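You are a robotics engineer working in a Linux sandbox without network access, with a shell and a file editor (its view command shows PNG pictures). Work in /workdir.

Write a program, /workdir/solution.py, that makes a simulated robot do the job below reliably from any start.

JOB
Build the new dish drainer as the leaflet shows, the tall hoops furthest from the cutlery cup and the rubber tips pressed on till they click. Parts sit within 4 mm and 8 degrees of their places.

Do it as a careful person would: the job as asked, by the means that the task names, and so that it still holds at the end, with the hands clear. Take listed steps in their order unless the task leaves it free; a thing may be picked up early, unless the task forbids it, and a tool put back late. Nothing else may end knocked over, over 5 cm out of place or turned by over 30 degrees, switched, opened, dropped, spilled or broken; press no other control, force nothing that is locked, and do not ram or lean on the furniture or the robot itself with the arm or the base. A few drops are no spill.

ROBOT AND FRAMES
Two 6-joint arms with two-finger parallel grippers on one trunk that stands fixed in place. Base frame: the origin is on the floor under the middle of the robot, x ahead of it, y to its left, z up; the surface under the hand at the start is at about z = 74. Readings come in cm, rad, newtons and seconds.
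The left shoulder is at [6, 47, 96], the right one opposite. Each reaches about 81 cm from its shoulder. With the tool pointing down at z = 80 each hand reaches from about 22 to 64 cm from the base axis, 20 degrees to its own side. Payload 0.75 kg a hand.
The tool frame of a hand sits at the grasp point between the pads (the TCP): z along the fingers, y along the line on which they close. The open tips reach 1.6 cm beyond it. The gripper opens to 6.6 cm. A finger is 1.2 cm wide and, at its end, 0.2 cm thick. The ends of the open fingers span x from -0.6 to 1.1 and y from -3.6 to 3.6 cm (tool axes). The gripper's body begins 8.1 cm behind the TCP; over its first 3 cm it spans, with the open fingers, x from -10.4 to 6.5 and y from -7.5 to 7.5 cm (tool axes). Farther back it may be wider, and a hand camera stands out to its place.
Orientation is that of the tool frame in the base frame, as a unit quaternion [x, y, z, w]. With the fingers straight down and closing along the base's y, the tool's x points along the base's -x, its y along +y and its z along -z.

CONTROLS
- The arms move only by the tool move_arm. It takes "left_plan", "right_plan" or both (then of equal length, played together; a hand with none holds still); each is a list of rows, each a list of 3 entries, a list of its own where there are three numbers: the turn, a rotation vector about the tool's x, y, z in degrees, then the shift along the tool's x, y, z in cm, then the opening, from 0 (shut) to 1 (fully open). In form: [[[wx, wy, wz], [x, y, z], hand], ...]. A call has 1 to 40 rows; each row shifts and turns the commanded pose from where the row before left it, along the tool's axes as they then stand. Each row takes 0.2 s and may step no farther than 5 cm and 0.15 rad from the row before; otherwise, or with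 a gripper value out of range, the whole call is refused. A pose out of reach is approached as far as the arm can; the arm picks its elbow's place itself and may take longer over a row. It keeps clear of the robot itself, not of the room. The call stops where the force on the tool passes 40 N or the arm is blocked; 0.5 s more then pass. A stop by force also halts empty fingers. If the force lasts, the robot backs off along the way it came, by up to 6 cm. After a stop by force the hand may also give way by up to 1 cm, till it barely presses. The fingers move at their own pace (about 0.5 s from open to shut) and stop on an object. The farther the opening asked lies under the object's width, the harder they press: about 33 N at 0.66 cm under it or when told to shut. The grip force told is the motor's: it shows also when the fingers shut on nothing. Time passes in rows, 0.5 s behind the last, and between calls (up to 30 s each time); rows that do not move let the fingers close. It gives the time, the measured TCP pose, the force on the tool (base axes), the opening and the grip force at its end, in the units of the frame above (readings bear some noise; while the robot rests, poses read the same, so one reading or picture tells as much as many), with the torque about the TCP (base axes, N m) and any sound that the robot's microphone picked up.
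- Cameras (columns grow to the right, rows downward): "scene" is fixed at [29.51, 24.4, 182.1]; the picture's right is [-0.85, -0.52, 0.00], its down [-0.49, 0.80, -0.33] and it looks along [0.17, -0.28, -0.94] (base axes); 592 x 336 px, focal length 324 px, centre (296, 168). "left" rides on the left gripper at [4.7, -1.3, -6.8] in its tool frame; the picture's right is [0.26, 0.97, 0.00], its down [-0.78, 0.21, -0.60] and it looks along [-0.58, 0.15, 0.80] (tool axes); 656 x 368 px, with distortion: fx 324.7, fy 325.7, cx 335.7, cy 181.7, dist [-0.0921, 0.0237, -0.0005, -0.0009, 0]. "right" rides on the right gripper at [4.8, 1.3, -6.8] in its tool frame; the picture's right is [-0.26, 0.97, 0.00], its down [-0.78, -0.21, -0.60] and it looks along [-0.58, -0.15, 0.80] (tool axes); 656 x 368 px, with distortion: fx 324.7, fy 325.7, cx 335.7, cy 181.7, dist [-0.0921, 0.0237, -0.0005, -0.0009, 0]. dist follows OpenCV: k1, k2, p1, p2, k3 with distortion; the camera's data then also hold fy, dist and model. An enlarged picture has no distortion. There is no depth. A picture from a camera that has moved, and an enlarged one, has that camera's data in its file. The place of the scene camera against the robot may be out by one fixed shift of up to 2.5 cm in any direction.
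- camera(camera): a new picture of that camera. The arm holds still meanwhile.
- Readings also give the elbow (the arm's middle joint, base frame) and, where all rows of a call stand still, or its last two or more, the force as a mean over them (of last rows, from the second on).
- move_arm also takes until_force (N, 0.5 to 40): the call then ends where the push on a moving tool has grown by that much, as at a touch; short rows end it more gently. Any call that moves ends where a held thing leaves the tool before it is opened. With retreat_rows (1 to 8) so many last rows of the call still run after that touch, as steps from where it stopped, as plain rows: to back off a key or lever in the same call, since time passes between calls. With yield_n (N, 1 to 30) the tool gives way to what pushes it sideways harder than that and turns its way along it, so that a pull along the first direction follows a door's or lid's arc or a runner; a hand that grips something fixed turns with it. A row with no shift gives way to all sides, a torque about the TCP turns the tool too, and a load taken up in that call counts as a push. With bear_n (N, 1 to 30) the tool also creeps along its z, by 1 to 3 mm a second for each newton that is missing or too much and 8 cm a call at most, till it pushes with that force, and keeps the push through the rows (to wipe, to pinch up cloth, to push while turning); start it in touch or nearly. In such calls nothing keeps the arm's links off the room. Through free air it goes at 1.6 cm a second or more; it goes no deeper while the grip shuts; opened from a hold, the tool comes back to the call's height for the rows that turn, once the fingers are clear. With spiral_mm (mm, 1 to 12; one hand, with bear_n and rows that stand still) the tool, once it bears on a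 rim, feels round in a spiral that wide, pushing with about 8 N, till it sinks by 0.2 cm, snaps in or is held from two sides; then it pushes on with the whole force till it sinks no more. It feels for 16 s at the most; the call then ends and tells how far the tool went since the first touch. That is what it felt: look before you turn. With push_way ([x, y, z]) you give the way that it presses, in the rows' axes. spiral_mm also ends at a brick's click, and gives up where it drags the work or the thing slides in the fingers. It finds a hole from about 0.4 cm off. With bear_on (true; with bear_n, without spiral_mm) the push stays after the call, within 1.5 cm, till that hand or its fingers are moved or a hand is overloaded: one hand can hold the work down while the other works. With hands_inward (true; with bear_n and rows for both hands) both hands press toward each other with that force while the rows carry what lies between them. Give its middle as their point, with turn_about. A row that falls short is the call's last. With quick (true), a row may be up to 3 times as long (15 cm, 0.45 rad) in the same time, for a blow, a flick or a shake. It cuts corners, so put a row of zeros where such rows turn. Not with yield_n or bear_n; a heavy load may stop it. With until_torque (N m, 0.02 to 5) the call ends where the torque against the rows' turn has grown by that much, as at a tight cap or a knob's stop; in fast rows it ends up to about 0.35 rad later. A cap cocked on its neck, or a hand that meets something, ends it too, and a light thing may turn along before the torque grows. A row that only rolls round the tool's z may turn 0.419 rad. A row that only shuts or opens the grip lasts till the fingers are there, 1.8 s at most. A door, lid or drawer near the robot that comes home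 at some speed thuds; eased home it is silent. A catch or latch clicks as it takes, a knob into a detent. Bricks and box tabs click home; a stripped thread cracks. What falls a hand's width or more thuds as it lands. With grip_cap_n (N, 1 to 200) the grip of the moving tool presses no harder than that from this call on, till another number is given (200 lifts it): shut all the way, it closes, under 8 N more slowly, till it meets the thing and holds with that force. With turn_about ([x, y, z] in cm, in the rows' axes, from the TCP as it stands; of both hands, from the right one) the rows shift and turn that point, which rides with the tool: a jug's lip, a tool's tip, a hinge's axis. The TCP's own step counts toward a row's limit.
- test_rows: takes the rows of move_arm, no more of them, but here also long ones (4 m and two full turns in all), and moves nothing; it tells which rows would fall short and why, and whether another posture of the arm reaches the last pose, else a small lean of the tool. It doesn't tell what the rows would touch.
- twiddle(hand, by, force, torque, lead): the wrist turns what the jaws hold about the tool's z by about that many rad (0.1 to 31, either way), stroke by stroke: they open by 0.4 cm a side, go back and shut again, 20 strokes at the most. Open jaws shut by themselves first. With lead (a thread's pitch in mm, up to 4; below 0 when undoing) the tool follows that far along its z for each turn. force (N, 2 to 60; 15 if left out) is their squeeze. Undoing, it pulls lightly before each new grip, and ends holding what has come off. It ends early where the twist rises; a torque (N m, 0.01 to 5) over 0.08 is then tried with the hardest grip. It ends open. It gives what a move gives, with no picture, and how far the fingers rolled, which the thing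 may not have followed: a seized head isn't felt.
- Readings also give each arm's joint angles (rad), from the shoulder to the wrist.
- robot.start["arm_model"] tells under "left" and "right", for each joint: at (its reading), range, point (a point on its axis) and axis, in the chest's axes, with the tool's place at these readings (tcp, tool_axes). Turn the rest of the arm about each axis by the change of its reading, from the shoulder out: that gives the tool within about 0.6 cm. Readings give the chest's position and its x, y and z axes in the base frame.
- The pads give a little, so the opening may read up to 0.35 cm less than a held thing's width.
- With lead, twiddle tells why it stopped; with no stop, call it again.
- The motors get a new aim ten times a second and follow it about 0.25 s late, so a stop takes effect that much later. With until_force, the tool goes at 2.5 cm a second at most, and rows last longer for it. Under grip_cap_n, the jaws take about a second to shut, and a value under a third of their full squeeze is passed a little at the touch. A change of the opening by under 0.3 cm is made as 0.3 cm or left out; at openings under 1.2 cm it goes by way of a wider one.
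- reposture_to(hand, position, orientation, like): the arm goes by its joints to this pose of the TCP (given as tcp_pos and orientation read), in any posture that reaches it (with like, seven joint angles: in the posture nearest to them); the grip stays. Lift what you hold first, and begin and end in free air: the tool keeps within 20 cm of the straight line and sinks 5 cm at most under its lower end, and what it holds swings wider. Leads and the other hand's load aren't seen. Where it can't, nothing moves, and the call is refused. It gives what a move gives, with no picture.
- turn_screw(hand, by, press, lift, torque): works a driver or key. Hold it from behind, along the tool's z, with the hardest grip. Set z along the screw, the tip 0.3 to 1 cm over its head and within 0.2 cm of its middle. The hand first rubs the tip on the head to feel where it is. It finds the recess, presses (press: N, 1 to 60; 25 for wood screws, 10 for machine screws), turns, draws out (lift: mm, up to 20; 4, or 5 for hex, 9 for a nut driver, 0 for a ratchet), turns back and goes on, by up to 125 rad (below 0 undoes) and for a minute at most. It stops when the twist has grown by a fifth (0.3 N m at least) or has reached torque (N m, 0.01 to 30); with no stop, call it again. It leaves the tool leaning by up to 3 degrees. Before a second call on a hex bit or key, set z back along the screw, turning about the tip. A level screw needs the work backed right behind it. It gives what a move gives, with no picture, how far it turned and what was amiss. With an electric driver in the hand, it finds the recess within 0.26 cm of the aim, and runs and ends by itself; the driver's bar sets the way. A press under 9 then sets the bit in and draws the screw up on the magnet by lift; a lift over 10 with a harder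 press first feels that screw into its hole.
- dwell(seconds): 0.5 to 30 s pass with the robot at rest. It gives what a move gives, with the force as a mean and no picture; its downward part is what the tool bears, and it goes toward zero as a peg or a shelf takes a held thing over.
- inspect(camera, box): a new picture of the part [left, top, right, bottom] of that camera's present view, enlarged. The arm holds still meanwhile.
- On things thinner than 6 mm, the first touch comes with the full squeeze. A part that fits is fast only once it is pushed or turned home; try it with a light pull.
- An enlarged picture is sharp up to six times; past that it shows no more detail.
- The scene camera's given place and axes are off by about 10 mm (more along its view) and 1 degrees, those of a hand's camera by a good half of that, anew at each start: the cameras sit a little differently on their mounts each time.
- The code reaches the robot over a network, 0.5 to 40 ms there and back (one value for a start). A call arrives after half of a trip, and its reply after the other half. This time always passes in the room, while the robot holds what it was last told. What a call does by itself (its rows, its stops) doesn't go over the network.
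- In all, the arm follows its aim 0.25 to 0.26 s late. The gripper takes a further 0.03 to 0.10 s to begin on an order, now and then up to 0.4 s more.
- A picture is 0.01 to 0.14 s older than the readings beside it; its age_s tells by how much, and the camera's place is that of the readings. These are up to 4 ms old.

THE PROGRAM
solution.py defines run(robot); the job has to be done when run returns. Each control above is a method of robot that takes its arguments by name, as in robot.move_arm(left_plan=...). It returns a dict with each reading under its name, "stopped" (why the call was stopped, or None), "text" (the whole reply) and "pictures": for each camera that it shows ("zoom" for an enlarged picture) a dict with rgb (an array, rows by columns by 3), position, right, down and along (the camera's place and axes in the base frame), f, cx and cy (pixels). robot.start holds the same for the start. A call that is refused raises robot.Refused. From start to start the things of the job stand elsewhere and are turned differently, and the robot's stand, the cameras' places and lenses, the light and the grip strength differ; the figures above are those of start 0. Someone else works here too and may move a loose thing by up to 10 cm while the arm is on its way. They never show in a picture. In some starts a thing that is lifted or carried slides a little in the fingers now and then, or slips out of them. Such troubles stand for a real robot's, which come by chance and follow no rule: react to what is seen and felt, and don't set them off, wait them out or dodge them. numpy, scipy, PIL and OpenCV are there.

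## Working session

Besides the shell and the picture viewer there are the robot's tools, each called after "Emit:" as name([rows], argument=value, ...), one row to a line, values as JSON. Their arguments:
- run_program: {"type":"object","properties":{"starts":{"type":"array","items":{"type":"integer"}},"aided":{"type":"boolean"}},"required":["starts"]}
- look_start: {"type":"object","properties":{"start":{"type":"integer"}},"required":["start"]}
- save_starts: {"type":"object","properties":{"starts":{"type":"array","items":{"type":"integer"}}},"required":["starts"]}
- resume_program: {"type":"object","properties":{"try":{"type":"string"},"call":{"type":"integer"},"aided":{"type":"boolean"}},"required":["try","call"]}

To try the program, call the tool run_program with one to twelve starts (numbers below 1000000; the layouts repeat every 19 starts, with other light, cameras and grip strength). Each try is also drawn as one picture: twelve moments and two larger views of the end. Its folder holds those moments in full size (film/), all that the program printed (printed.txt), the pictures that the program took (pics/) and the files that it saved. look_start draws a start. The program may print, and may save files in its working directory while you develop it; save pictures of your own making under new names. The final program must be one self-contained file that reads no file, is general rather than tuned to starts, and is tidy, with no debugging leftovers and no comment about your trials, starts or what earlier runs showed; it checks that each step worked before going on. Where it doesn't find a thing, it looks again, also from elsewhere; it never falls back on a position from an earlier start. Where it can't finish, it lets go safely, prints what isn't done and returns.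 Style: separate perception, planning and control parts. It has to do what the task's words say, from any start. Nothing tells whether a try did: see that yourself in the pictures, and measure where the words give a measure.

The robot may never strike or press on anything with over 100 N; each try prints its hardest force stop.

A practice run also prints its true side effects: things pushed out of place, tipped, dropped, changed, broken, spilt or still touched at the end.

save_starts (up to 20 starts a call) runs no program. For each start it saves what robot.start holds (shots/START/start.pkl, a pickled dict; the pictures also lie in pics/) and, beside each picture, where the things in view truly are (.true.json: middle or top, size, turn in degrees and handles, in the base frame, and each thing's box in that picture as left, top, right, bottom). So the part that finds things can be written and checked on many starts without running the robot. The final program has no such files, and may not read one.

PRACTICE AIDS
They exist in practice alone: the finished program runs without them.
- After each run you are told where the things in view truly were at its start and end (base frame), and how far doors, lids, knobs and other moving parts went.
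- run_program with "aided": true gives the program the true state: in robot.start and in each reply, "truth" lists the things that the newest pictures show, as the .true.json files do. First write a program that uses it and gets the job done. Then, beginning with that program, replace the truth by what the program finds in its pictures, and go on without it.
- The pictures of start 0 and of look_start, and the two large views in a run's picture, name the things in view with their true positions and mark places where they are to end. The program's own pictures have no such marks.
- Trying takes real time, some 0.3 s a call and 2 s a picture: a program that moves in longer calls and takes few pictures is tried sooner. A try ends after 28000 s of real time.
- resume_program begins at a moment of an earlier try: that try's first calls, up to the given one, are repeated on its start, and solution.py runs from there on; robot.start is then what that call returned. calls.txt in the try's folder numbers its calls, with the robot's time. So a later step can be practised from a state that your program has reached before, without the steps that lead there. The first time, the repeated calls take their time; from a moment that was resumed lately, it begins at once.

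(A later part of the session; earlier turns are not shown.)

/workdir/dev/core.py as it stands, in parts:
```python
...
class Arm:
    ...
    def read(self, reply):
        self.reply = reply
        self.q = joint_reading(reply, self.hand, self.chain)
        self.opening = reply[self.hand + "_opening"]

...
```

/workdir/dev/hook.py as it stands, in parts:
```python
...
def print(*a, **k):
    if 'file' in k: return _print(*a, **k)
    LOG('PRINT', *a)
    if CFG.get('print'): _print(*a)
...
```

```bash
cd /workdir && for n in 99 100 102; do echo "== $n"; awk '/seat 13/{f=1} f' runs/038_start$n/log.txt | grep -E "====|choose|bear|_line_up|_press|in_hand|at_rest|snap|slow|X |!!|gripped|SEATED" | cut -c1-5,11-165 | sed 's/= //; s/choose seat tip -> //' | head -62; done
```

```text
== 99
 717  ===seat 13 tip real 693
 717  tip[33.55 -24.01 74.30 h-152 l0.3] plan 0.9 r(0.4,0.0,1.6 p40 l0 c0.1) insert r(0.4,0.0,1.6 p40 l0 c0.2) 
 727   gripped right 1.49
 729  tip[33.48 -24.07 78.64 h103 l0.4] plan 0.9 r(0.3,-0.0,1.5 p40 l0 c0.0) insert r(0.3,-0.0,1.5 p40 l0 c0.2) 
 734   at_rest post[56.55 3.09 75.44 h-138 l0.2] ->  
 744   in_hand tip[56.77 3.06 92.97 h-138 l1.8] ->  
 750    _line_up tip[56.51 3.15 88.01 h-137 l0.6] -> 0.06 
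 752    !! move_arm None heard: snap 
 752    bear 6 off [0.1  0.12 0.51] F [-1.3, -1.0, 13.1] turn 0.3
 752   _press tip[56.60 3.21 86.96 h-137 l0.5] -> True 
 759   at_rest tip[56.50 3.11 86.51 h-138 l0.6] ->  
 759  SEATED post [0.15 0.03 0.01] lean 0.2 
 759  SEATED tip [-0.02  0.    0.07] lean 0.4 
 759  ===seat 14 tip real 745
 759  tip[33.58 -29.49 74.29 h154 l0.2] plan 3.5 r(0.0,0.0,1.7 p0 l0 c0.0) rest r(0.0,0.0,1.7 p0 l0 c0.0) 
 765   gripped right 1.49
 766  tip[33.68 -29.39 76.79 h-146 l0.2] plan 3.5 r(0.0,-0.1,1.7 p0 l0 c0.0) rest r(0.0,-0.1,1.7 p0 l0 c0.0) 
 776   in_hand tip[31.04 0.56 76.94 h28 l1.4] ->  
 779   slow miss [-0.03 -0.03 -0.  ] turn 0.1
 786   at_rest tip[31.03 0.69 73.91 h27 l0.2] ->  
 786  tip[31.03 0.69 73.91 h27 l0.2] plan 0.9 l(0.2,0.0,1.7 p20 l0 c0.5) insert l(0.2,0.0,1.7 p20 l0 c0.0) 
 798   gripped left 1.49
 800  tip[31.01 0.67 79.60 h103 l0.4] plan 0.5 l(0.1,0.0,1.6 p20 l0 c0.0) insert l(0.1,0.0,1.6 p20 l0 c0.0) 
 806   at_rest post[56.77 10.49 75.52 h-93 l0.3] ->  
 816   in_hand tip[56.87 10.28 92.73 h118 l1.3] ->  
 832    _line_up tip[56.80 10.39 88.32 h118 l0.4] -> 0.11 
 834    !! move_arm None heard: snap 
 834    bear 6 off [ 0.06 -0.02  0.15] F [-0.7, 2.0, 12.5] turn 0.4
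 834   _press tip[56.78 10.44 86.67 h117 l0.7] -> True 
 841   at_rest tip[56.76 10.53 86.53 h117 l0.5] ->  
 841  SEATED post [ 0.04 -0.08  0.08] lean 0.3 
 841  SEATED tip [0.04 0.08 0.01] lean 0.5 
 841  ===seat 15 tip real 842
 841  tip[33.59 -34.99 74.31 h11 l0.2] plan 0.6 r(0.3,0.0,1.6 p30 l0 c0.0) insert r(0.3,0.0,1.6 p30 l0 c0.0) 
 849   gripped right 1.49
 850  tip[33.53 -35.01 76.77 h-34 l0.5] plan 0.6 r(0.2,-0.1,1.5 p30 l0 c0.0) insert r(0.2,-0.1,1.5 p30 l0 c0.1) 
 857   at_rest post[56.18 -4.40 75.36 h-138 l0.2] ->  
 867   in_hand tip[56.18 -4.32 92.69 h-137 l16.9] ->  
 867    X _line_up the right arm cannot go straight there 
 867   X _press the right arm cannot go straight there 
 867  X insert the right arm cannot go straight there 
 868  SEATED post [ 0.11  0.03 -0.07] lean 0.2 
 868  tip[56.30 -4.25 93.35 h-137 l17.6] plan 5.4 r(-0.0,-0.0,1.4 p13 l1 c0.0) rest r(-0.0,-0.0,1.4 p13 l1 c1.4) 
 878   in_hand tip[32.95 0.68 76.46 h-123 l2.5] ->  
 880   slow miss [ 0.03 -0.09  0.16] turn 0.2
 886   at_rest tip[32.47 0.54 74.07 h-123 l0.4] ->  
 886  tip[32.47 0.54 74.07 h-123 l0.4] plan 0.9 r(0.3,0.0,1.6 p30 l0 c0.4) insert r(0.3,0.0,1.6 p30 l0 c0.0) 
 893   gripped right 1.49
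 894  tip[32.28 0.44 76.64 h162 l0.4] plan 0.7 r(0.2,-0.2,1.6 p30 l0 c0.0) insert r(0.2,-0.2,1.6 p30 l0 c0.2) 
 899   at_rest post[56.25 -4.41 75.44 h-138 l0.2] ->  
 909   in_hand tip[56.07 -4.46 92.53 h-137 l2.6] ->  
 915    _line_up tip[56.20 -4.38 87.76 h-138 l0.1] -> 0.03 
 917    slow miss [0.16 0.12 0.39] turn 0.5
 917   _press tip[56.38 -4.28 87.74 h-138 l0.7] -> False 
 918  X insert the tip did not go in 
 920  SEATED post [0.18 0.02 0.01] lean 0.2 
 920  tip[56.29 -4.45 90.80 h-138 l0.6] plan 0.7 r(0.1,-0.2,1.3 p32 l0 c0.0) insert r(0.1,-0.2,1.3 p32 l0 c0.2) 
 925   at_rest post[56.21 -4.40 75.39 h-138 l0.3] ->  
 935   in_hand tip[56.38 -4.02 92.47 h-138 l18.5] ->  
 936    X _line_up the right arm cannot go straight there 
 936   X _press the right arm cannot go straight there 
 936  X insert the right arm cannot go straight there 
== 100
 668  ===seat 13 tip real 665
 668  tip[28.21 -38.67 74.31 h162 l0.1] plan 0.6 r(0.2,0.0,1.4 p30 l0 c0.2) insert r(0.2,0.0,1.4 p30 l0 c0.0) 
 676   gripped right 1.48
 678  tip[28.31 -38.80 79.65 h-94 l0.8] plan 0.5 r(0.2,0.1,1.4 p30 l0 c0.0) insert r(0.2,0.1,1.4 p30 l0 c0.1) 
 685   at_rest post[49.44 0.44 75.41 h-136 l0.4] ->  
 695   in_hand tip[49.51 0.47 93.01 h-151 l1.1] ->  
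 700    _line_up tip[49.38 0.38 87.77 h-151 l0.3] -> 0.07 
 702    !! move_arm None heard: snap 
 702    bear 6 off [0.22 0.14 0.43] F [3.8, 1.5, 11.3] turn 0.7
 702   _press tip[49.48 0.50 86.84 h-151 l1.0] -> True 
 709   at_rest tip[49.37 0.45 86.48 h-151 l0.7] ->  
 709  SEATED post [ 0.07 -0.03  0.01] lean 0.4 
 709  SEATED tip [-0.    0.    0.07] lean 0.4 
 709  ===seat 14 tip real 720
 709  tip[28.48 -33.15 74.34 h176 l0.4] plan 0.8 r(0.2,0.0,1.4 p40 l0 c0.3) insert r(0.2,0.0,1.4 p40 l0 c0.0) 
 717   gripped right 1.54
 719  tip[28.56 -33.15 77.76 h-79 l0.3] plan 0.5 r(0.2,0.0,1.4 p39 l0 c0.0) insert r(0.2,0.0,1.4 p39 l0 c0.0) 
 725   at_rest post[49.57 7.99 75.42 h-106 l0.2] ->  
 735   in_hand tip[49.65 7.70 92.72 h-121 l1.9] ->  
 746    _line_up tip[49.57 7.91 87.88 h-121 l0.3] -> 0.08 
 748    slow miss [0.16 0.08 0.41] turn 0.5
 748   _press tip[49.70 8.07 87.74 h-121 l0.7] -> False 
 749  X insert the tip did not go in 
 751  SEATED post [0.08 0.02 0.02] lean 0.2 
 751  tip[49.75 7.99 91.02 h-122 l1.0] plan 0.6 r(-0.0,-0.1,1.2 p41 l1 c0.0) insert r(-0.0,-0.1,1.2 p41 l1 c0.1) 
 756   at_rest post[49.54 7.97 75.38 h-106 l0.3] ->  
 767   in_hand tip[49.53 8.15 93.12 h-121 l1.5] ->  
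 783    _line_up tip[49.50 7.92 88.03 h-121 l0.3] -> 0.03 
 785    slow miss [0.09 0.07 0.43] turn 0.4
 785   _press tip[49.58 8.03 87.71 h-121 l0.6] -> False 
 786  X insert the tip did not go in 
 788  SEATED post [ 0.04 -0.01 -0.02] lean 0.3 
 788  tip[49.55 7.83 91.27 h-121 l0.4] noplan 
 790   !! move_arm None heard: thud 
 791   !! move_arm None right hand out of reach, approached as far as the arm can: row 4 (row 4: the arm would meet the robot's body; short by 0.4 cm and 0.017 
 791  X put_away the right arm stopped: out of reach 
 794  tip[24.71 -9.42 81.90 h-125 l4.7] noplan 
 799   !! move_arm stopped in row 6 (right hand): the force on the tool passed its limit at 40 N (the readings are from after the stop) (hand on the robot's bod
 799  X put_away the right arm stopped: stopped in row 6 (right hand): the force on the tool passed its limit at 40 N (the readings are from after the stop) (ha
 801  tip[25.60 -9.64 84.55 h-126 l6.8] noplan 
 804   !! move_arm None right hand out of reach, approached as far as the arm can: row 20 (row 20: the arm would meet the robot's body; short by 0.5 cm and 0.0 
 804  X put_away the right arm stopped: out of reach 
 806  tip[25.52 -9.62 84.54 h-126 l7.8] noplan 
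 809   !! move_arm None right hand out of reach, approached as far as the arm can: row 19 (row 19: the arm would meet the robot's body; short by 0.3 cm and 0.0 
 809  X put_away the right arm stopped: out of reach 
 811  tip[25.65 -9.59 84.79 h-126 l8.9] noplan 
 814   !! move_arm None right hand out of reach, approached as far as the arm can: row 21 (row 21: the arm would meet the robot's body; short by 0.5 cm and 0.0 
 814  X put_away the right arm stopped: out of reach 
 816  tip[25.74 -9.67 85.16 h-126 l10.3] noplan 
 819   !! move_arm None right hand out of reach, approached as far as the arm can: row 22 (row 22: the arm would meet the robot's body; short by 0.3 cm and 0.0 
 819  X put_away the right arm stopped: out of reach 
 821  tip[25.87 -9.70 85.19 h-126 l11.9] noplan 
 824   !! move_arm None right hand out of reach, approached as far as the arm can: row 20 (row 20: the arm would meet the robot's body; short by 0.4 cm and 0.0 
 824  X put_away the right arm stopped: out of reach 
 826  tip[25.89 -9.55 86.52 h-126 l13.3] noplan 
 829   !! move_arm None right hand out of reach, approached as far as the arm can: row 22 (row 22: the arm would meet the robot's body; short by 0.5 cm and 0.0 
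 829  X put_away the right arm stopped: out of reach 
 831  tip[25.77 -9.68 86.73 h-127 l14.6] noplan 
 834   !! move_arm None right hand out of reach, approached as far as the arm can: row 22 (row 22: the arm would meet the robot's body; short by 0.5 cm and 0.0 
 834  X put_away the right arm stopped: out of reach 
 836  tip[25.65 -9.59 86.91 h-127 l15.9] noplan 
 839   !! move_arm None right hand out of reach, approached as far as the arm can: row 21 (row 21: the arm would meet the robot's body; short by 0.4 cm and 0.0 
== 102
 745  ===seat 13 tip real 706
 745  tip[38.72 -18.04 74.37 h-66 l0.2] plan 1.5 l(0.2,0.0,1.3 p50 l0 c0.8) insert l(0.2,0.0,1.3 p50 l0 c0.0) 
 761   gripped left 1.48
 762  tip[38.98 -17.98 77.01 h129 l0.3] plan 0.8 l(0.3,-0.0,1.3 p49 l0 c0.0) insert l(0.3,-0.0,1.3 p49 l0 c0.0) 
 768   at_rest post[60.72 8.87 75.30 h-30 l0.4] ->  
 793   in_hand tip[60.34 9.33 92.24 h-165 l2.1] ->  
 803    _line_up tip[60.66 8.88 87.70 h-165 l0.2] -> 0.02 
 805    bear 6 off [ 0.4  -0.06  1.2 ] F [9.7, -9.5, 15.1] turn 1.7
 806    bear 10 off [0.33 0.01 1.15] F [-1.4, 0.9, 19.5] turn 1.7
 807    bear 14 off [0.29 0.07 1.14] F [5.1, -4.3, 23.7] turn 1.4
 808    bear 18 off [0.23 0.11 1.04] F [-2.0, 2.5, 26.1] turn 1.1
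 809    bear 22 off [0.22 0.12 0.99] F [-0.3, -0.2, 30.7] turn 1.1
 810    slow miss [ 0.02 -0.01  0.28] turn 0.3
 810   _press tip[60.67 8.85 87.48 h-166 l0.6] -> False 
 811  X insert the tip did not go in 
 813  SEATED post [ 0.22 -0.08 -0.05] lean 0.4 
 813  tip[60.56 8.90 90.68 h-166 l0.5] plan 1.0 l(0.3,0.2,1.3 p50 l1 c0.0) insert l(0.3,0.2,1.3 p50 l1 c0.3) 
 818   at_rest post[60.56 8.92 75.34 h-30 l0.3] ->  
 828   in_hand tip[60.86 9.09 92.44 h180 l1.1] ->  
 834    _line_up tip[60.54 8.91 87.85 h180 l0.5] -> 0.04 
 836    bear 6 off [ 0.24 -0.09  1.18] F [-4.8, 4.4, 15.1] turn 1.5
 837    bear 10 off [ 0.35 -0.12  1.15] F [4.3, -4.1, 18.2] turn 1.5
 838    bear 14 off [-0.98  0.97 -3.88] F [1.9, -1.1, 3.2] turn 4.1
 839    slow miss [-0.04 -0.03  0.01] turn 0.3
 839   _press tip[60.45 8.87 87.24 h179 l0.5] -> False 
 840  X insert the tip did not go in 
 842  SEATED post [ 0.06 -0.04 -0.02] lean 0.3 
 842  tip[60.50 8.85 90.60 h180 l0.5] plan 1.3 l(0.8,0.3,1.2 p51 l2 c0.0) insert l(0.8,0.3,1.2 p51 l2 c0.6) 
 849   at_rest post[60.38 8.84 75.27 h-31 l5.9] ->  
 859   in_hand tip[61.46 8.74 92.62 h107 l5.5] ->  
 874    _line_up tip[61.53 8.81 87.85 h105 l5.8] -> 0.07 
 876    slow miss [ 0.05 -0.01  0.57] turn 0.2
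 876   _press tip[61.56 8.73 87.68 h105 l6.0] -> False 
 877  X insert the tip did not go in 
 879  SEATED post [ 0.53 -0.09 -0.12] lean 5.9 
 879  ===seat 14 tip real 877
 879  tip[61.71 8.77 92.20 h104 l4.6] noplan 
 890   at_rest tip[36.33 15.78 74.28 h105 l7.5] ->  
 890  ===seat 10 post real 888
 890  choose seat post -> post[60.38 8.84 75.27 h-31 l5.9] plan 0.6 l(-0.1,0.0,10.1 p45 l0 c0.0) insert l(-0.1,0.0,10.1 p45 l0 c0.2) 
 899   gripped left 1.07
 901  choose seat post -> post[60.26 8.71 79.81 h149 l5.5] plan 0.6 l(-0.1,-0.0,10.1 p44 l0 c0.0) insert l(-0.1,-0.0,10.1 p44 l0 c0.2) 
 924   in_hand post[60.84 9.25 82.54 h105 l4.8] ->  
 939    _line_up post[60.51 8.97 77.17 h105 l0.1] -> 0.05 
 949   at_rest post[60.47 8.99 75.41 h105 l0.3] ->  
 949  SEATED post [-0.02  0.02  0.05] lean 0.3 
 949  ===seat 13 tip real 940
 949  tip[36.33 15.78 74.28 h105 l7.5] plan 0.7 l(0.3,0.0,1.6 p30 l0 c0.1) insert l(0.3,0.0,1.6 p30 l0 c0.0) 
 958   gripped left 1.54
 959  tip[36.34 15.84 76.83 h-135 l7.0] plan 0.6 l(0.2,-0.1,1.7 p30 l0 c0.0) insert l(0.2,-0.1,1.7 p30 l0 c0.1) 
 967   at_rest post[60.53 8.95 75.31 h105 l0.4] ->  
 989   in_hand tip[60.75 9.89 92.59 h152 l14.1] ->  
1004    _line_up tip[60.34 8.90 87.90 h149 l0.5] -> 0.01 
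1006    slow miss [ 0.4  -0.05  0.63] turn 1.5
1006   _press tip[60.80 8.82 87.85 h150 l1.6] -> False 
1007  X insert the tip did not go in 
1009  SEATED post [ 0.03 -0.01 -0.05] lean 0.4 
1009  tip[60.47 8.98 90.04 h150 l0.6] plan 0.8 l(0.3,0.0,1.7 p41 l7 c0.0) insert l(0.3,0.0,1.7 p41 l7 c0.3) 
1014   at_rest post[60.60 8.96 75.35 h105 l0.4] ->  
1024   in_hand tip[60.52 8.76 93.06 h134 l2.6] ->  
1049    _line_up tip[60.80 8.81 88.38 h135 l1.2] -> 0.18 
1051    slow miss [ 0.1  -0.15  1.11] turn 0.9
```

```bash
cd /workdir && cat > dev/tips.py <<'EOF'
import re,glob,sys
for f in sorted(sum([glob.glob('/workdir/runs/%s*/log.txt'%r) for r in sys.argv[1:]],[])):
    L=open(f).read().split('\n'); post=None; rec=None; out=[]
    num=lambda s:[float(x) for x in re.findall(r'-?\d+\.?\d*',s)]
    for l in L:
        if 'at_rest post[' in l: post=num(l.split('[')[1])
        if '> insert tip' in l: rec=dict(h=l.split('seat tip ')[1].split('(')[0]+l.split(' p')[-1][:2],b=[],q=[])
        if rec is None: continue
        if '= measure' in l and 'fit' in l: m=re.search(r'q(\S+) n\d+ v(\d) d(\S+)',l); rec['q'].append('%s/%s/%s'%(m[1][1:],m[2],m[3][2:]))
        if 'in_hand tip[' in l: rec['l']=num(l.split('[')[1])[4]
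        if '_line_up tip' in l: rec['m']=l.split('->')[1].strip()
        if 'bear' in l: v=num(l.split('bear')[1]); rec['b'].append('%d:%.2f(%.1f)'%(v[0],v[3],(v[1]**2+v[2]**2)**.5))
        if 'heard: snap' in l: rec['b'].append('*')
        if '_press' in l:
            z=num(l.split('[')[1])[2]-post[2]-11 if '[' in l else 9
            print(f.split('/')[3][:3],f.split('/')[3][9:],rec['h'],*rec['q'],'l',rec.get('l'),'m',rec.get('m'),*rec['b'],'OK' if 'True' in l else 'FAIL %.2f'%z); rec=None
EOF
python3 dev/tips.py 031 036 038 | cut -c1-170
```

```text
031 19 r30 .51/2/050 .74/5/097 l 0.6 m 0.03 * 6:0.55(0.3) OK
031 19 r39 .79/2/046 .39/3/226 .81/4/070 l 0.9 m 0.05 6:0.55(0.1) * 10:0.10(0.1) OK
031 19 r19 .62/2/046 .77/5/104 l 1.6 m 0.05 * 6:0.60(0.3) OK
031 20 l50 .79/2/063 .27/3/182 .67/5/068 l 5.9 m 0.06 6:0.56(0.2) * 10:0.18(0.1) OK
031 20 l40 .72/2/050 .39/3/101 .70/4/066 l 1.7 m 0.05 6:0.68(0.2) * 10:0.30(0.1) OK
031 20 r50 .44/2/058 .33/3/137 .76/4/064 l 0.5 m 0.05 6:0.30(0.1) * 10:-0.14(0.0) OK
031 21 l39 .79/2/048 .52/5/213 .77/5/073 l 1.0 m 0.03 * 6:0.08(0.1) OK
031 21 l0  .59/2/053 .72/4/065 l 2.0 m 0.03 * 6:0.07(0.2) OK
031 21 r39 .72/2/045 .70/4/066 l 1.2 m 0.05 6:0.39(0.2) * 10:0.00(0.1) OK
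031 22 r30 .68/2/066 .80/3/070 l 5.5 m 0.06 6:0.56(0.3) * 10:0.18(0.1) OK
031 22 r40 .64/2/067 .74/5/066 l 0.1 m 0.05 * 6:0.18(0.1) OK
031 22 r10 .48/2/051 .84/5/091 l 1.6 m 0.05 6:0.57(0.2) * 10:0.17(0.1) OK
031 25 l40 .63/2/060 .56/5/107 l 3.4 m 0.07 6:0.76(0.3) * 10:0.35(0.1) OK
031 25 l30 .71/2/047 .00/3/065 l 1.3 m 0.04 * 6:0.25(0.1) OK
031 25 r49 .72/2/042 .43/3/220 .85/5/073 l 0.8 m 0.04 6:0.43(0.1) * 10:0.02(0.0) OK
031 26 l29 .79/2/055 .56/5/095 l 5.6 m 0.08 6:0.80(0.3) 10:0.69(0.3) * 14:0.32(0.1) OK
031 26 l20 .72/2/063 .98/4/059 l 1.6 m 0.09 6:0.43(0.2) * 10:0.00(0.2) OK
031 26 r50 .76/2/046 .40/3/110 .76/3/068 l 2.5 m 0.06 6:0.51(0.1) * 10:0.04(0.2) OK
031 27 r40 .42/2/063 .43/5/183 .78/4/070 l 0.9 m 0.03 6:0.45(0.1) * 10:0.04(0.1) OK
031 27 l30 .57/2/049 .32/3/218 .79/5/073 l 0.8 m 0.08 6:0.58(0.2) * 10:0.11(0.1) OK
031 27 r30 .68/2/050 .68/5/070 l 0.5 m 0.08 * 6:0.55(0.3) OK
031 28 r30 .71/2/044 .35/3/132 .95/4/068 l 1.2 m 0.02 6:0.34(0.2) * 10:-0.05(0.1) OK
031 28 r40 .65/2/049 .44/3/096 .77/3/068 l 2.4 m 0.08 6:0.41(0.1) * 10:0.01(0.0) OK
031 28 r20 .56/2/059 .43/3/156 .75/5/073 l 1.8 m 0.03 6:0.45(0.1) * 10:0.06(0.0) OK
036 67 r20 .42/2/057 .85/5/087 l 3.9 m 0.02 * 6:0.27(0.2) OK
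036 67 r40 .60/2/054 .74/3/116 l 11.0 m 0.09 6:0.37(0.1) 10:0.31(0.2) 14:0.30(0.3) 18:0.16(0.4) FAIL 0.16
036 67 r51 .78/2/058 .78/5/071 l 3.3 m 0.05 6:0.55(0.2) * 10:0.09(0.1) OK
036 67 r9  .54/2/056 .62/5/102 l 0.7 m 0.05 * 6:0.45(0.2) OK
036 68 r49 .50/2/050 .00/3/054 l 0.2 m 0.03 6:0.44(0.1) * 10:0.01(0.1) OK
036 68 l30 .72/2/060 .81/5/071 l 3.0 m 0.02 * 6:0.49(0.3) OK
036 68 r40 .58/2/054 .51/3/237 .86/5/069 l 1.7 m 0.07 6:0.48(0.2) * 10:0.07(0.1) OK
036 69 r39 .74/2/048 .50/3/141 .01/3/062 l 3.2 m 0.03 6:0.50(0.2) * 10:0.06(0.3) OK
036 69 r50 .75/2/050 .49/5/097 l 2.2 m 0.06 * 6:0.48(0.1) OK
036 69 r19 .63/2/046 .72/5/108 l 15.0 m None FAIL 9.00
036 69 r20 .38/2/063 .64/5/101 l 0.7 m 0.02 * 6:0.39(0.2) OK
036 70 r49 .67/2/049 .44/5/147 .94/3/059 l 2.2 m 0.10 6:0.57(0.1) * 10:0.15(0.1) OK
036 70 l20 .68/2/067 .92/5/070 l 0.4 m 0.06 6:0.43(0.2) * 10:0.03(0.2) OK
036 70 r39 .78/2/044 .60/5/110 l 1.8 m 0.06 FAIL 1.48
036 70 r41 .76/2/043 .41/5/103 l 9.8 m 0.05 FAIL 1.38
036 70 r51 .64/2/046 .62/5/084 l 7.1 m 0.05 6:0.58(0.3) 10:0.50(0.1) 14:0.44(0.1) 18:0.41(0.2) * 22:0.06(0.4) OK
036 71 r50 .52/2/068 .62/5/100 l 3.5 m 0.01 * 6:0.56(0.2) OK
036 71 l30 .60/2/049 .98/3/062 l 0.6 m 0.03 * 6:0.35(0.2) OK
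036 71 r40 .65/2/047 .48/3/187 .78/5/065 l 1.1 m 0.07 6:0.52(0.3) * 10:0.08(0.2) OK
036 73 r40 .48/2/058 .39/3/243 .03/3/065 l 1.3 m 0.03 6:0.40(0.1) * 10:0.02(0.1) OK
036 73 r50 .66/2/063 .63/5/087 l 1.9 m 0.04 6:0.51(0.1) * 10:0.01(0.1) OK
036 73 r30 .36/2/065 .91/5/101 l 0.5 m 0.03 * 6:0.34(0.2) OK
036 74 r19 .70/2/060 .65/5/128 .01/5/082 l 0.3 m 0.06 6:0.48(0.3) * 10:0.09(0.2) OK
036 74 r30 .47/2/059 .92/5/073 l 1.0 m 0.15 6:0.66(0.2) * 10:0.23(0.1) OK
036 74 r10 .65/2/052 .88/5/104 l 3.5 m 0.07 6:0.84(0.4) FAIL 0.85
036 74 r9  .00/4/089 .70/5/078 l 1.0 m 0.09 FAIL 1.97
038 100 r30 .71/2/051 .72/5/103 l 1.1 m 0.07 * 6:0.43(0.3) OK
038 100 r39 .60/2/051 .77/5/083 l 1.9 m 0.08 FAIL 1.32
038 100 r41 .42/2/055 .67/5/095 l 1.5 m 0.03 FAIL 1.33
038 102 l49 .78/2/040 .59/5/186 .88/5/071 l 2.1 m 0.02 6:1.20(0.4) 10:1.15(0.3) 14:1.14(0.3) 18:1.04(0.3) 22:0.99(0.3) FAIL 1.18
038 102 l50 .79/2/047 .66/5/089 l 1.1 m 0.04 6:1.18(0.3) 10:1.15(0.4) 14:-3.88(1.4) FAIL 0.90
038 102 l51 .43/3/060 .69/5/071 l 5.5 m 0.07 FAIL 1.41
038 102 l30 .70/2/044 .33/3/232 .67/5/074 l 14.1 m 0.01 FAIL 1.54
038 102 l41 .77/2/051 .55/5/112 l 2.6 m 0.18 FAIL 2.03
038 102 l43 .79/2/046 .43/5/120 .74/3/068 l 2.6 m 0.09 FAIL 1.49
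038 102 l44 .65/2/053 .43/3/121 .70/4/064 l 4.3 m 0.02 FAIL 1.41
038 102 l40 .74/2/051 .44/3/127 .61/5/065 l 4.5 m 0.02 FAIL 1.52
038 102 l38 .73/2/049 .44/5/077 l 18.8 m None FAIL 9.00
038 102 l29 .77/2/049 .75/5/113 l 4.1 m 0.07 FAIL 2.04
038 102 l50 .76/2/046 .37/3/265 .64/5/087 l 22.0 m 0.06 FAIL 1.53
038 102 l33 .77/2/056 .27/3/294 .71/5/077 l 8.8 m 0.06 FAIL 1.39
038 102 l42 .69/2/049 .18/3/306 .65/5/071 l 5.0 m 0.10 FAIL 1.65
038 104 r30 .61/2/055 .46/3/089 .93/5/068 l 1.8 m 0.06 6:0.46(0.2) * 10:0.07(0.1) OK
038 104 r39 .55/2/051 .44/5/115 l 1.7 m 0.06 * 6:0.45(0.1) OK
038 104 r19 .55/2/056 .48/5/151 .90/5/086 l 1.2 m 0.04 6:0.54(0.2) * 10:0.09(0.0) OK
038 91 l50 .77/2/059 .47/3/137 .70/5/123 l 0.7 m 0.07 6:0.49(0.1) * 10:0.10(0.0) OK
038 91 l40 .55/3/049 .43/3/181 .89/5/070 l 1.4 m 0.08 6:0.46(0.2) * 10:0.04(0.1) OK
038 91 r50 .42/2/051 .42/5/087 l 0.8 m 0.03 6:0.59(0.2) * 10:0.16(0.0) OK
038 93 r20 .65/2/057 .77/5/099 l 1.5 m 0.04 * 6:0.42(0.2) OK
038 93 r30 .63/2/047 .88/5/079 l 1.0 m 0.05 * 6:0.35(0.2) OK
038 93 r10 .79/2/042 .67/5/094 l 6.3 m 0.05 6:0.95(0.3) 10:0.83(0.5) * 14:0.48(0.4) OK
038 94 r40 .65/2/052 .67/5/093 l 3.1 m 0.08 6:1.16(0.5) 10:1.04(0.4) 14:0.40(0.1) * 18:-0.09(0.1) OK
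038 94 r50 .65/2/051 .77/3/065 l 1.2 m 0.05 6:0.46(0.2) * 10:0.02(0.1) OK
038 94 r19 .78/2/044 .04/3/064 l 1.1 m 0.11 6:0.35(0.2) * 10:0.02(0.0) OK
038 96 l50 .69/2/068 .44/5/088 l 5.1 m 0.09 6:0.44(0.1) * 10:0.07(0.1) OK
038 96 l40 .64/2/044 .44/5/094 l 13.9 m 0.01 6:0.70(0.2) 10:0.65(0.2) 14:0.49(0.2) * 18:-0.47(0.5) OK
038 96 r50 .74/2/040 .54/5/095 l 1.1 m 0.06 6:0.44(0.1) * 10:-0.02(0.0) OK
038 99 r40 .68/2/047 .76/5/081 l 1.8 m 0.06 * 6:0.51(0.2) OK
038 99 l20 .54/2/069 .69/5/081 l 1.3 m 0.11 * 6:0.15(0.1) OK
038 99 r30 .64/2/045 .77/5/073 l 16.9 m None FAIL 9.00
038 99 r30 .68/2/050 .67/5/094 l 2.6 m 0.03 FAIL 1.30
038 99 r32 .68/2/047 .70/5/071 l 18.5 m None FAIL 9.00
038 99 r29 .73/2/052 .58/5/107 l 1.8 m 0.06 FAIL 1.25
```

```bash
cd /workdir; wc -c src/*.py; ls runs | tail -20
```

```text
   847 src/00_head.py
  2868 src/10_geometry.py
  4263 src/15_body.py
  4603 src/20_kit.py
  1963 src/25_robot_shape.py
  5144 src/30_kinematics.py
  6177 src/40_view.py
 10468 src/42_calib.py
 10488 src/44_fit.py
  7746 src/46_search.py
  8086 src/50_world.py
  4284 src/52_sights.py
  9109 src/54_grasps.py
 10230 src/56_plan.py
  6527 src/70_arm.py
  2894 src/72_mover.py
 10617 src/74_inspector.py
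 12167 src/76_handler.py
 10285 src/90_job.py
128766 total
036_start71
036_start72
036_start73
036_start74
037_start76
037_start78
037_start79
037_start80
037_start81
037_start82
037_start84
037_start86
038_start100
038_start102
038_start104
038_start91
038_start93
038_start94
038_start96
038_start99
```

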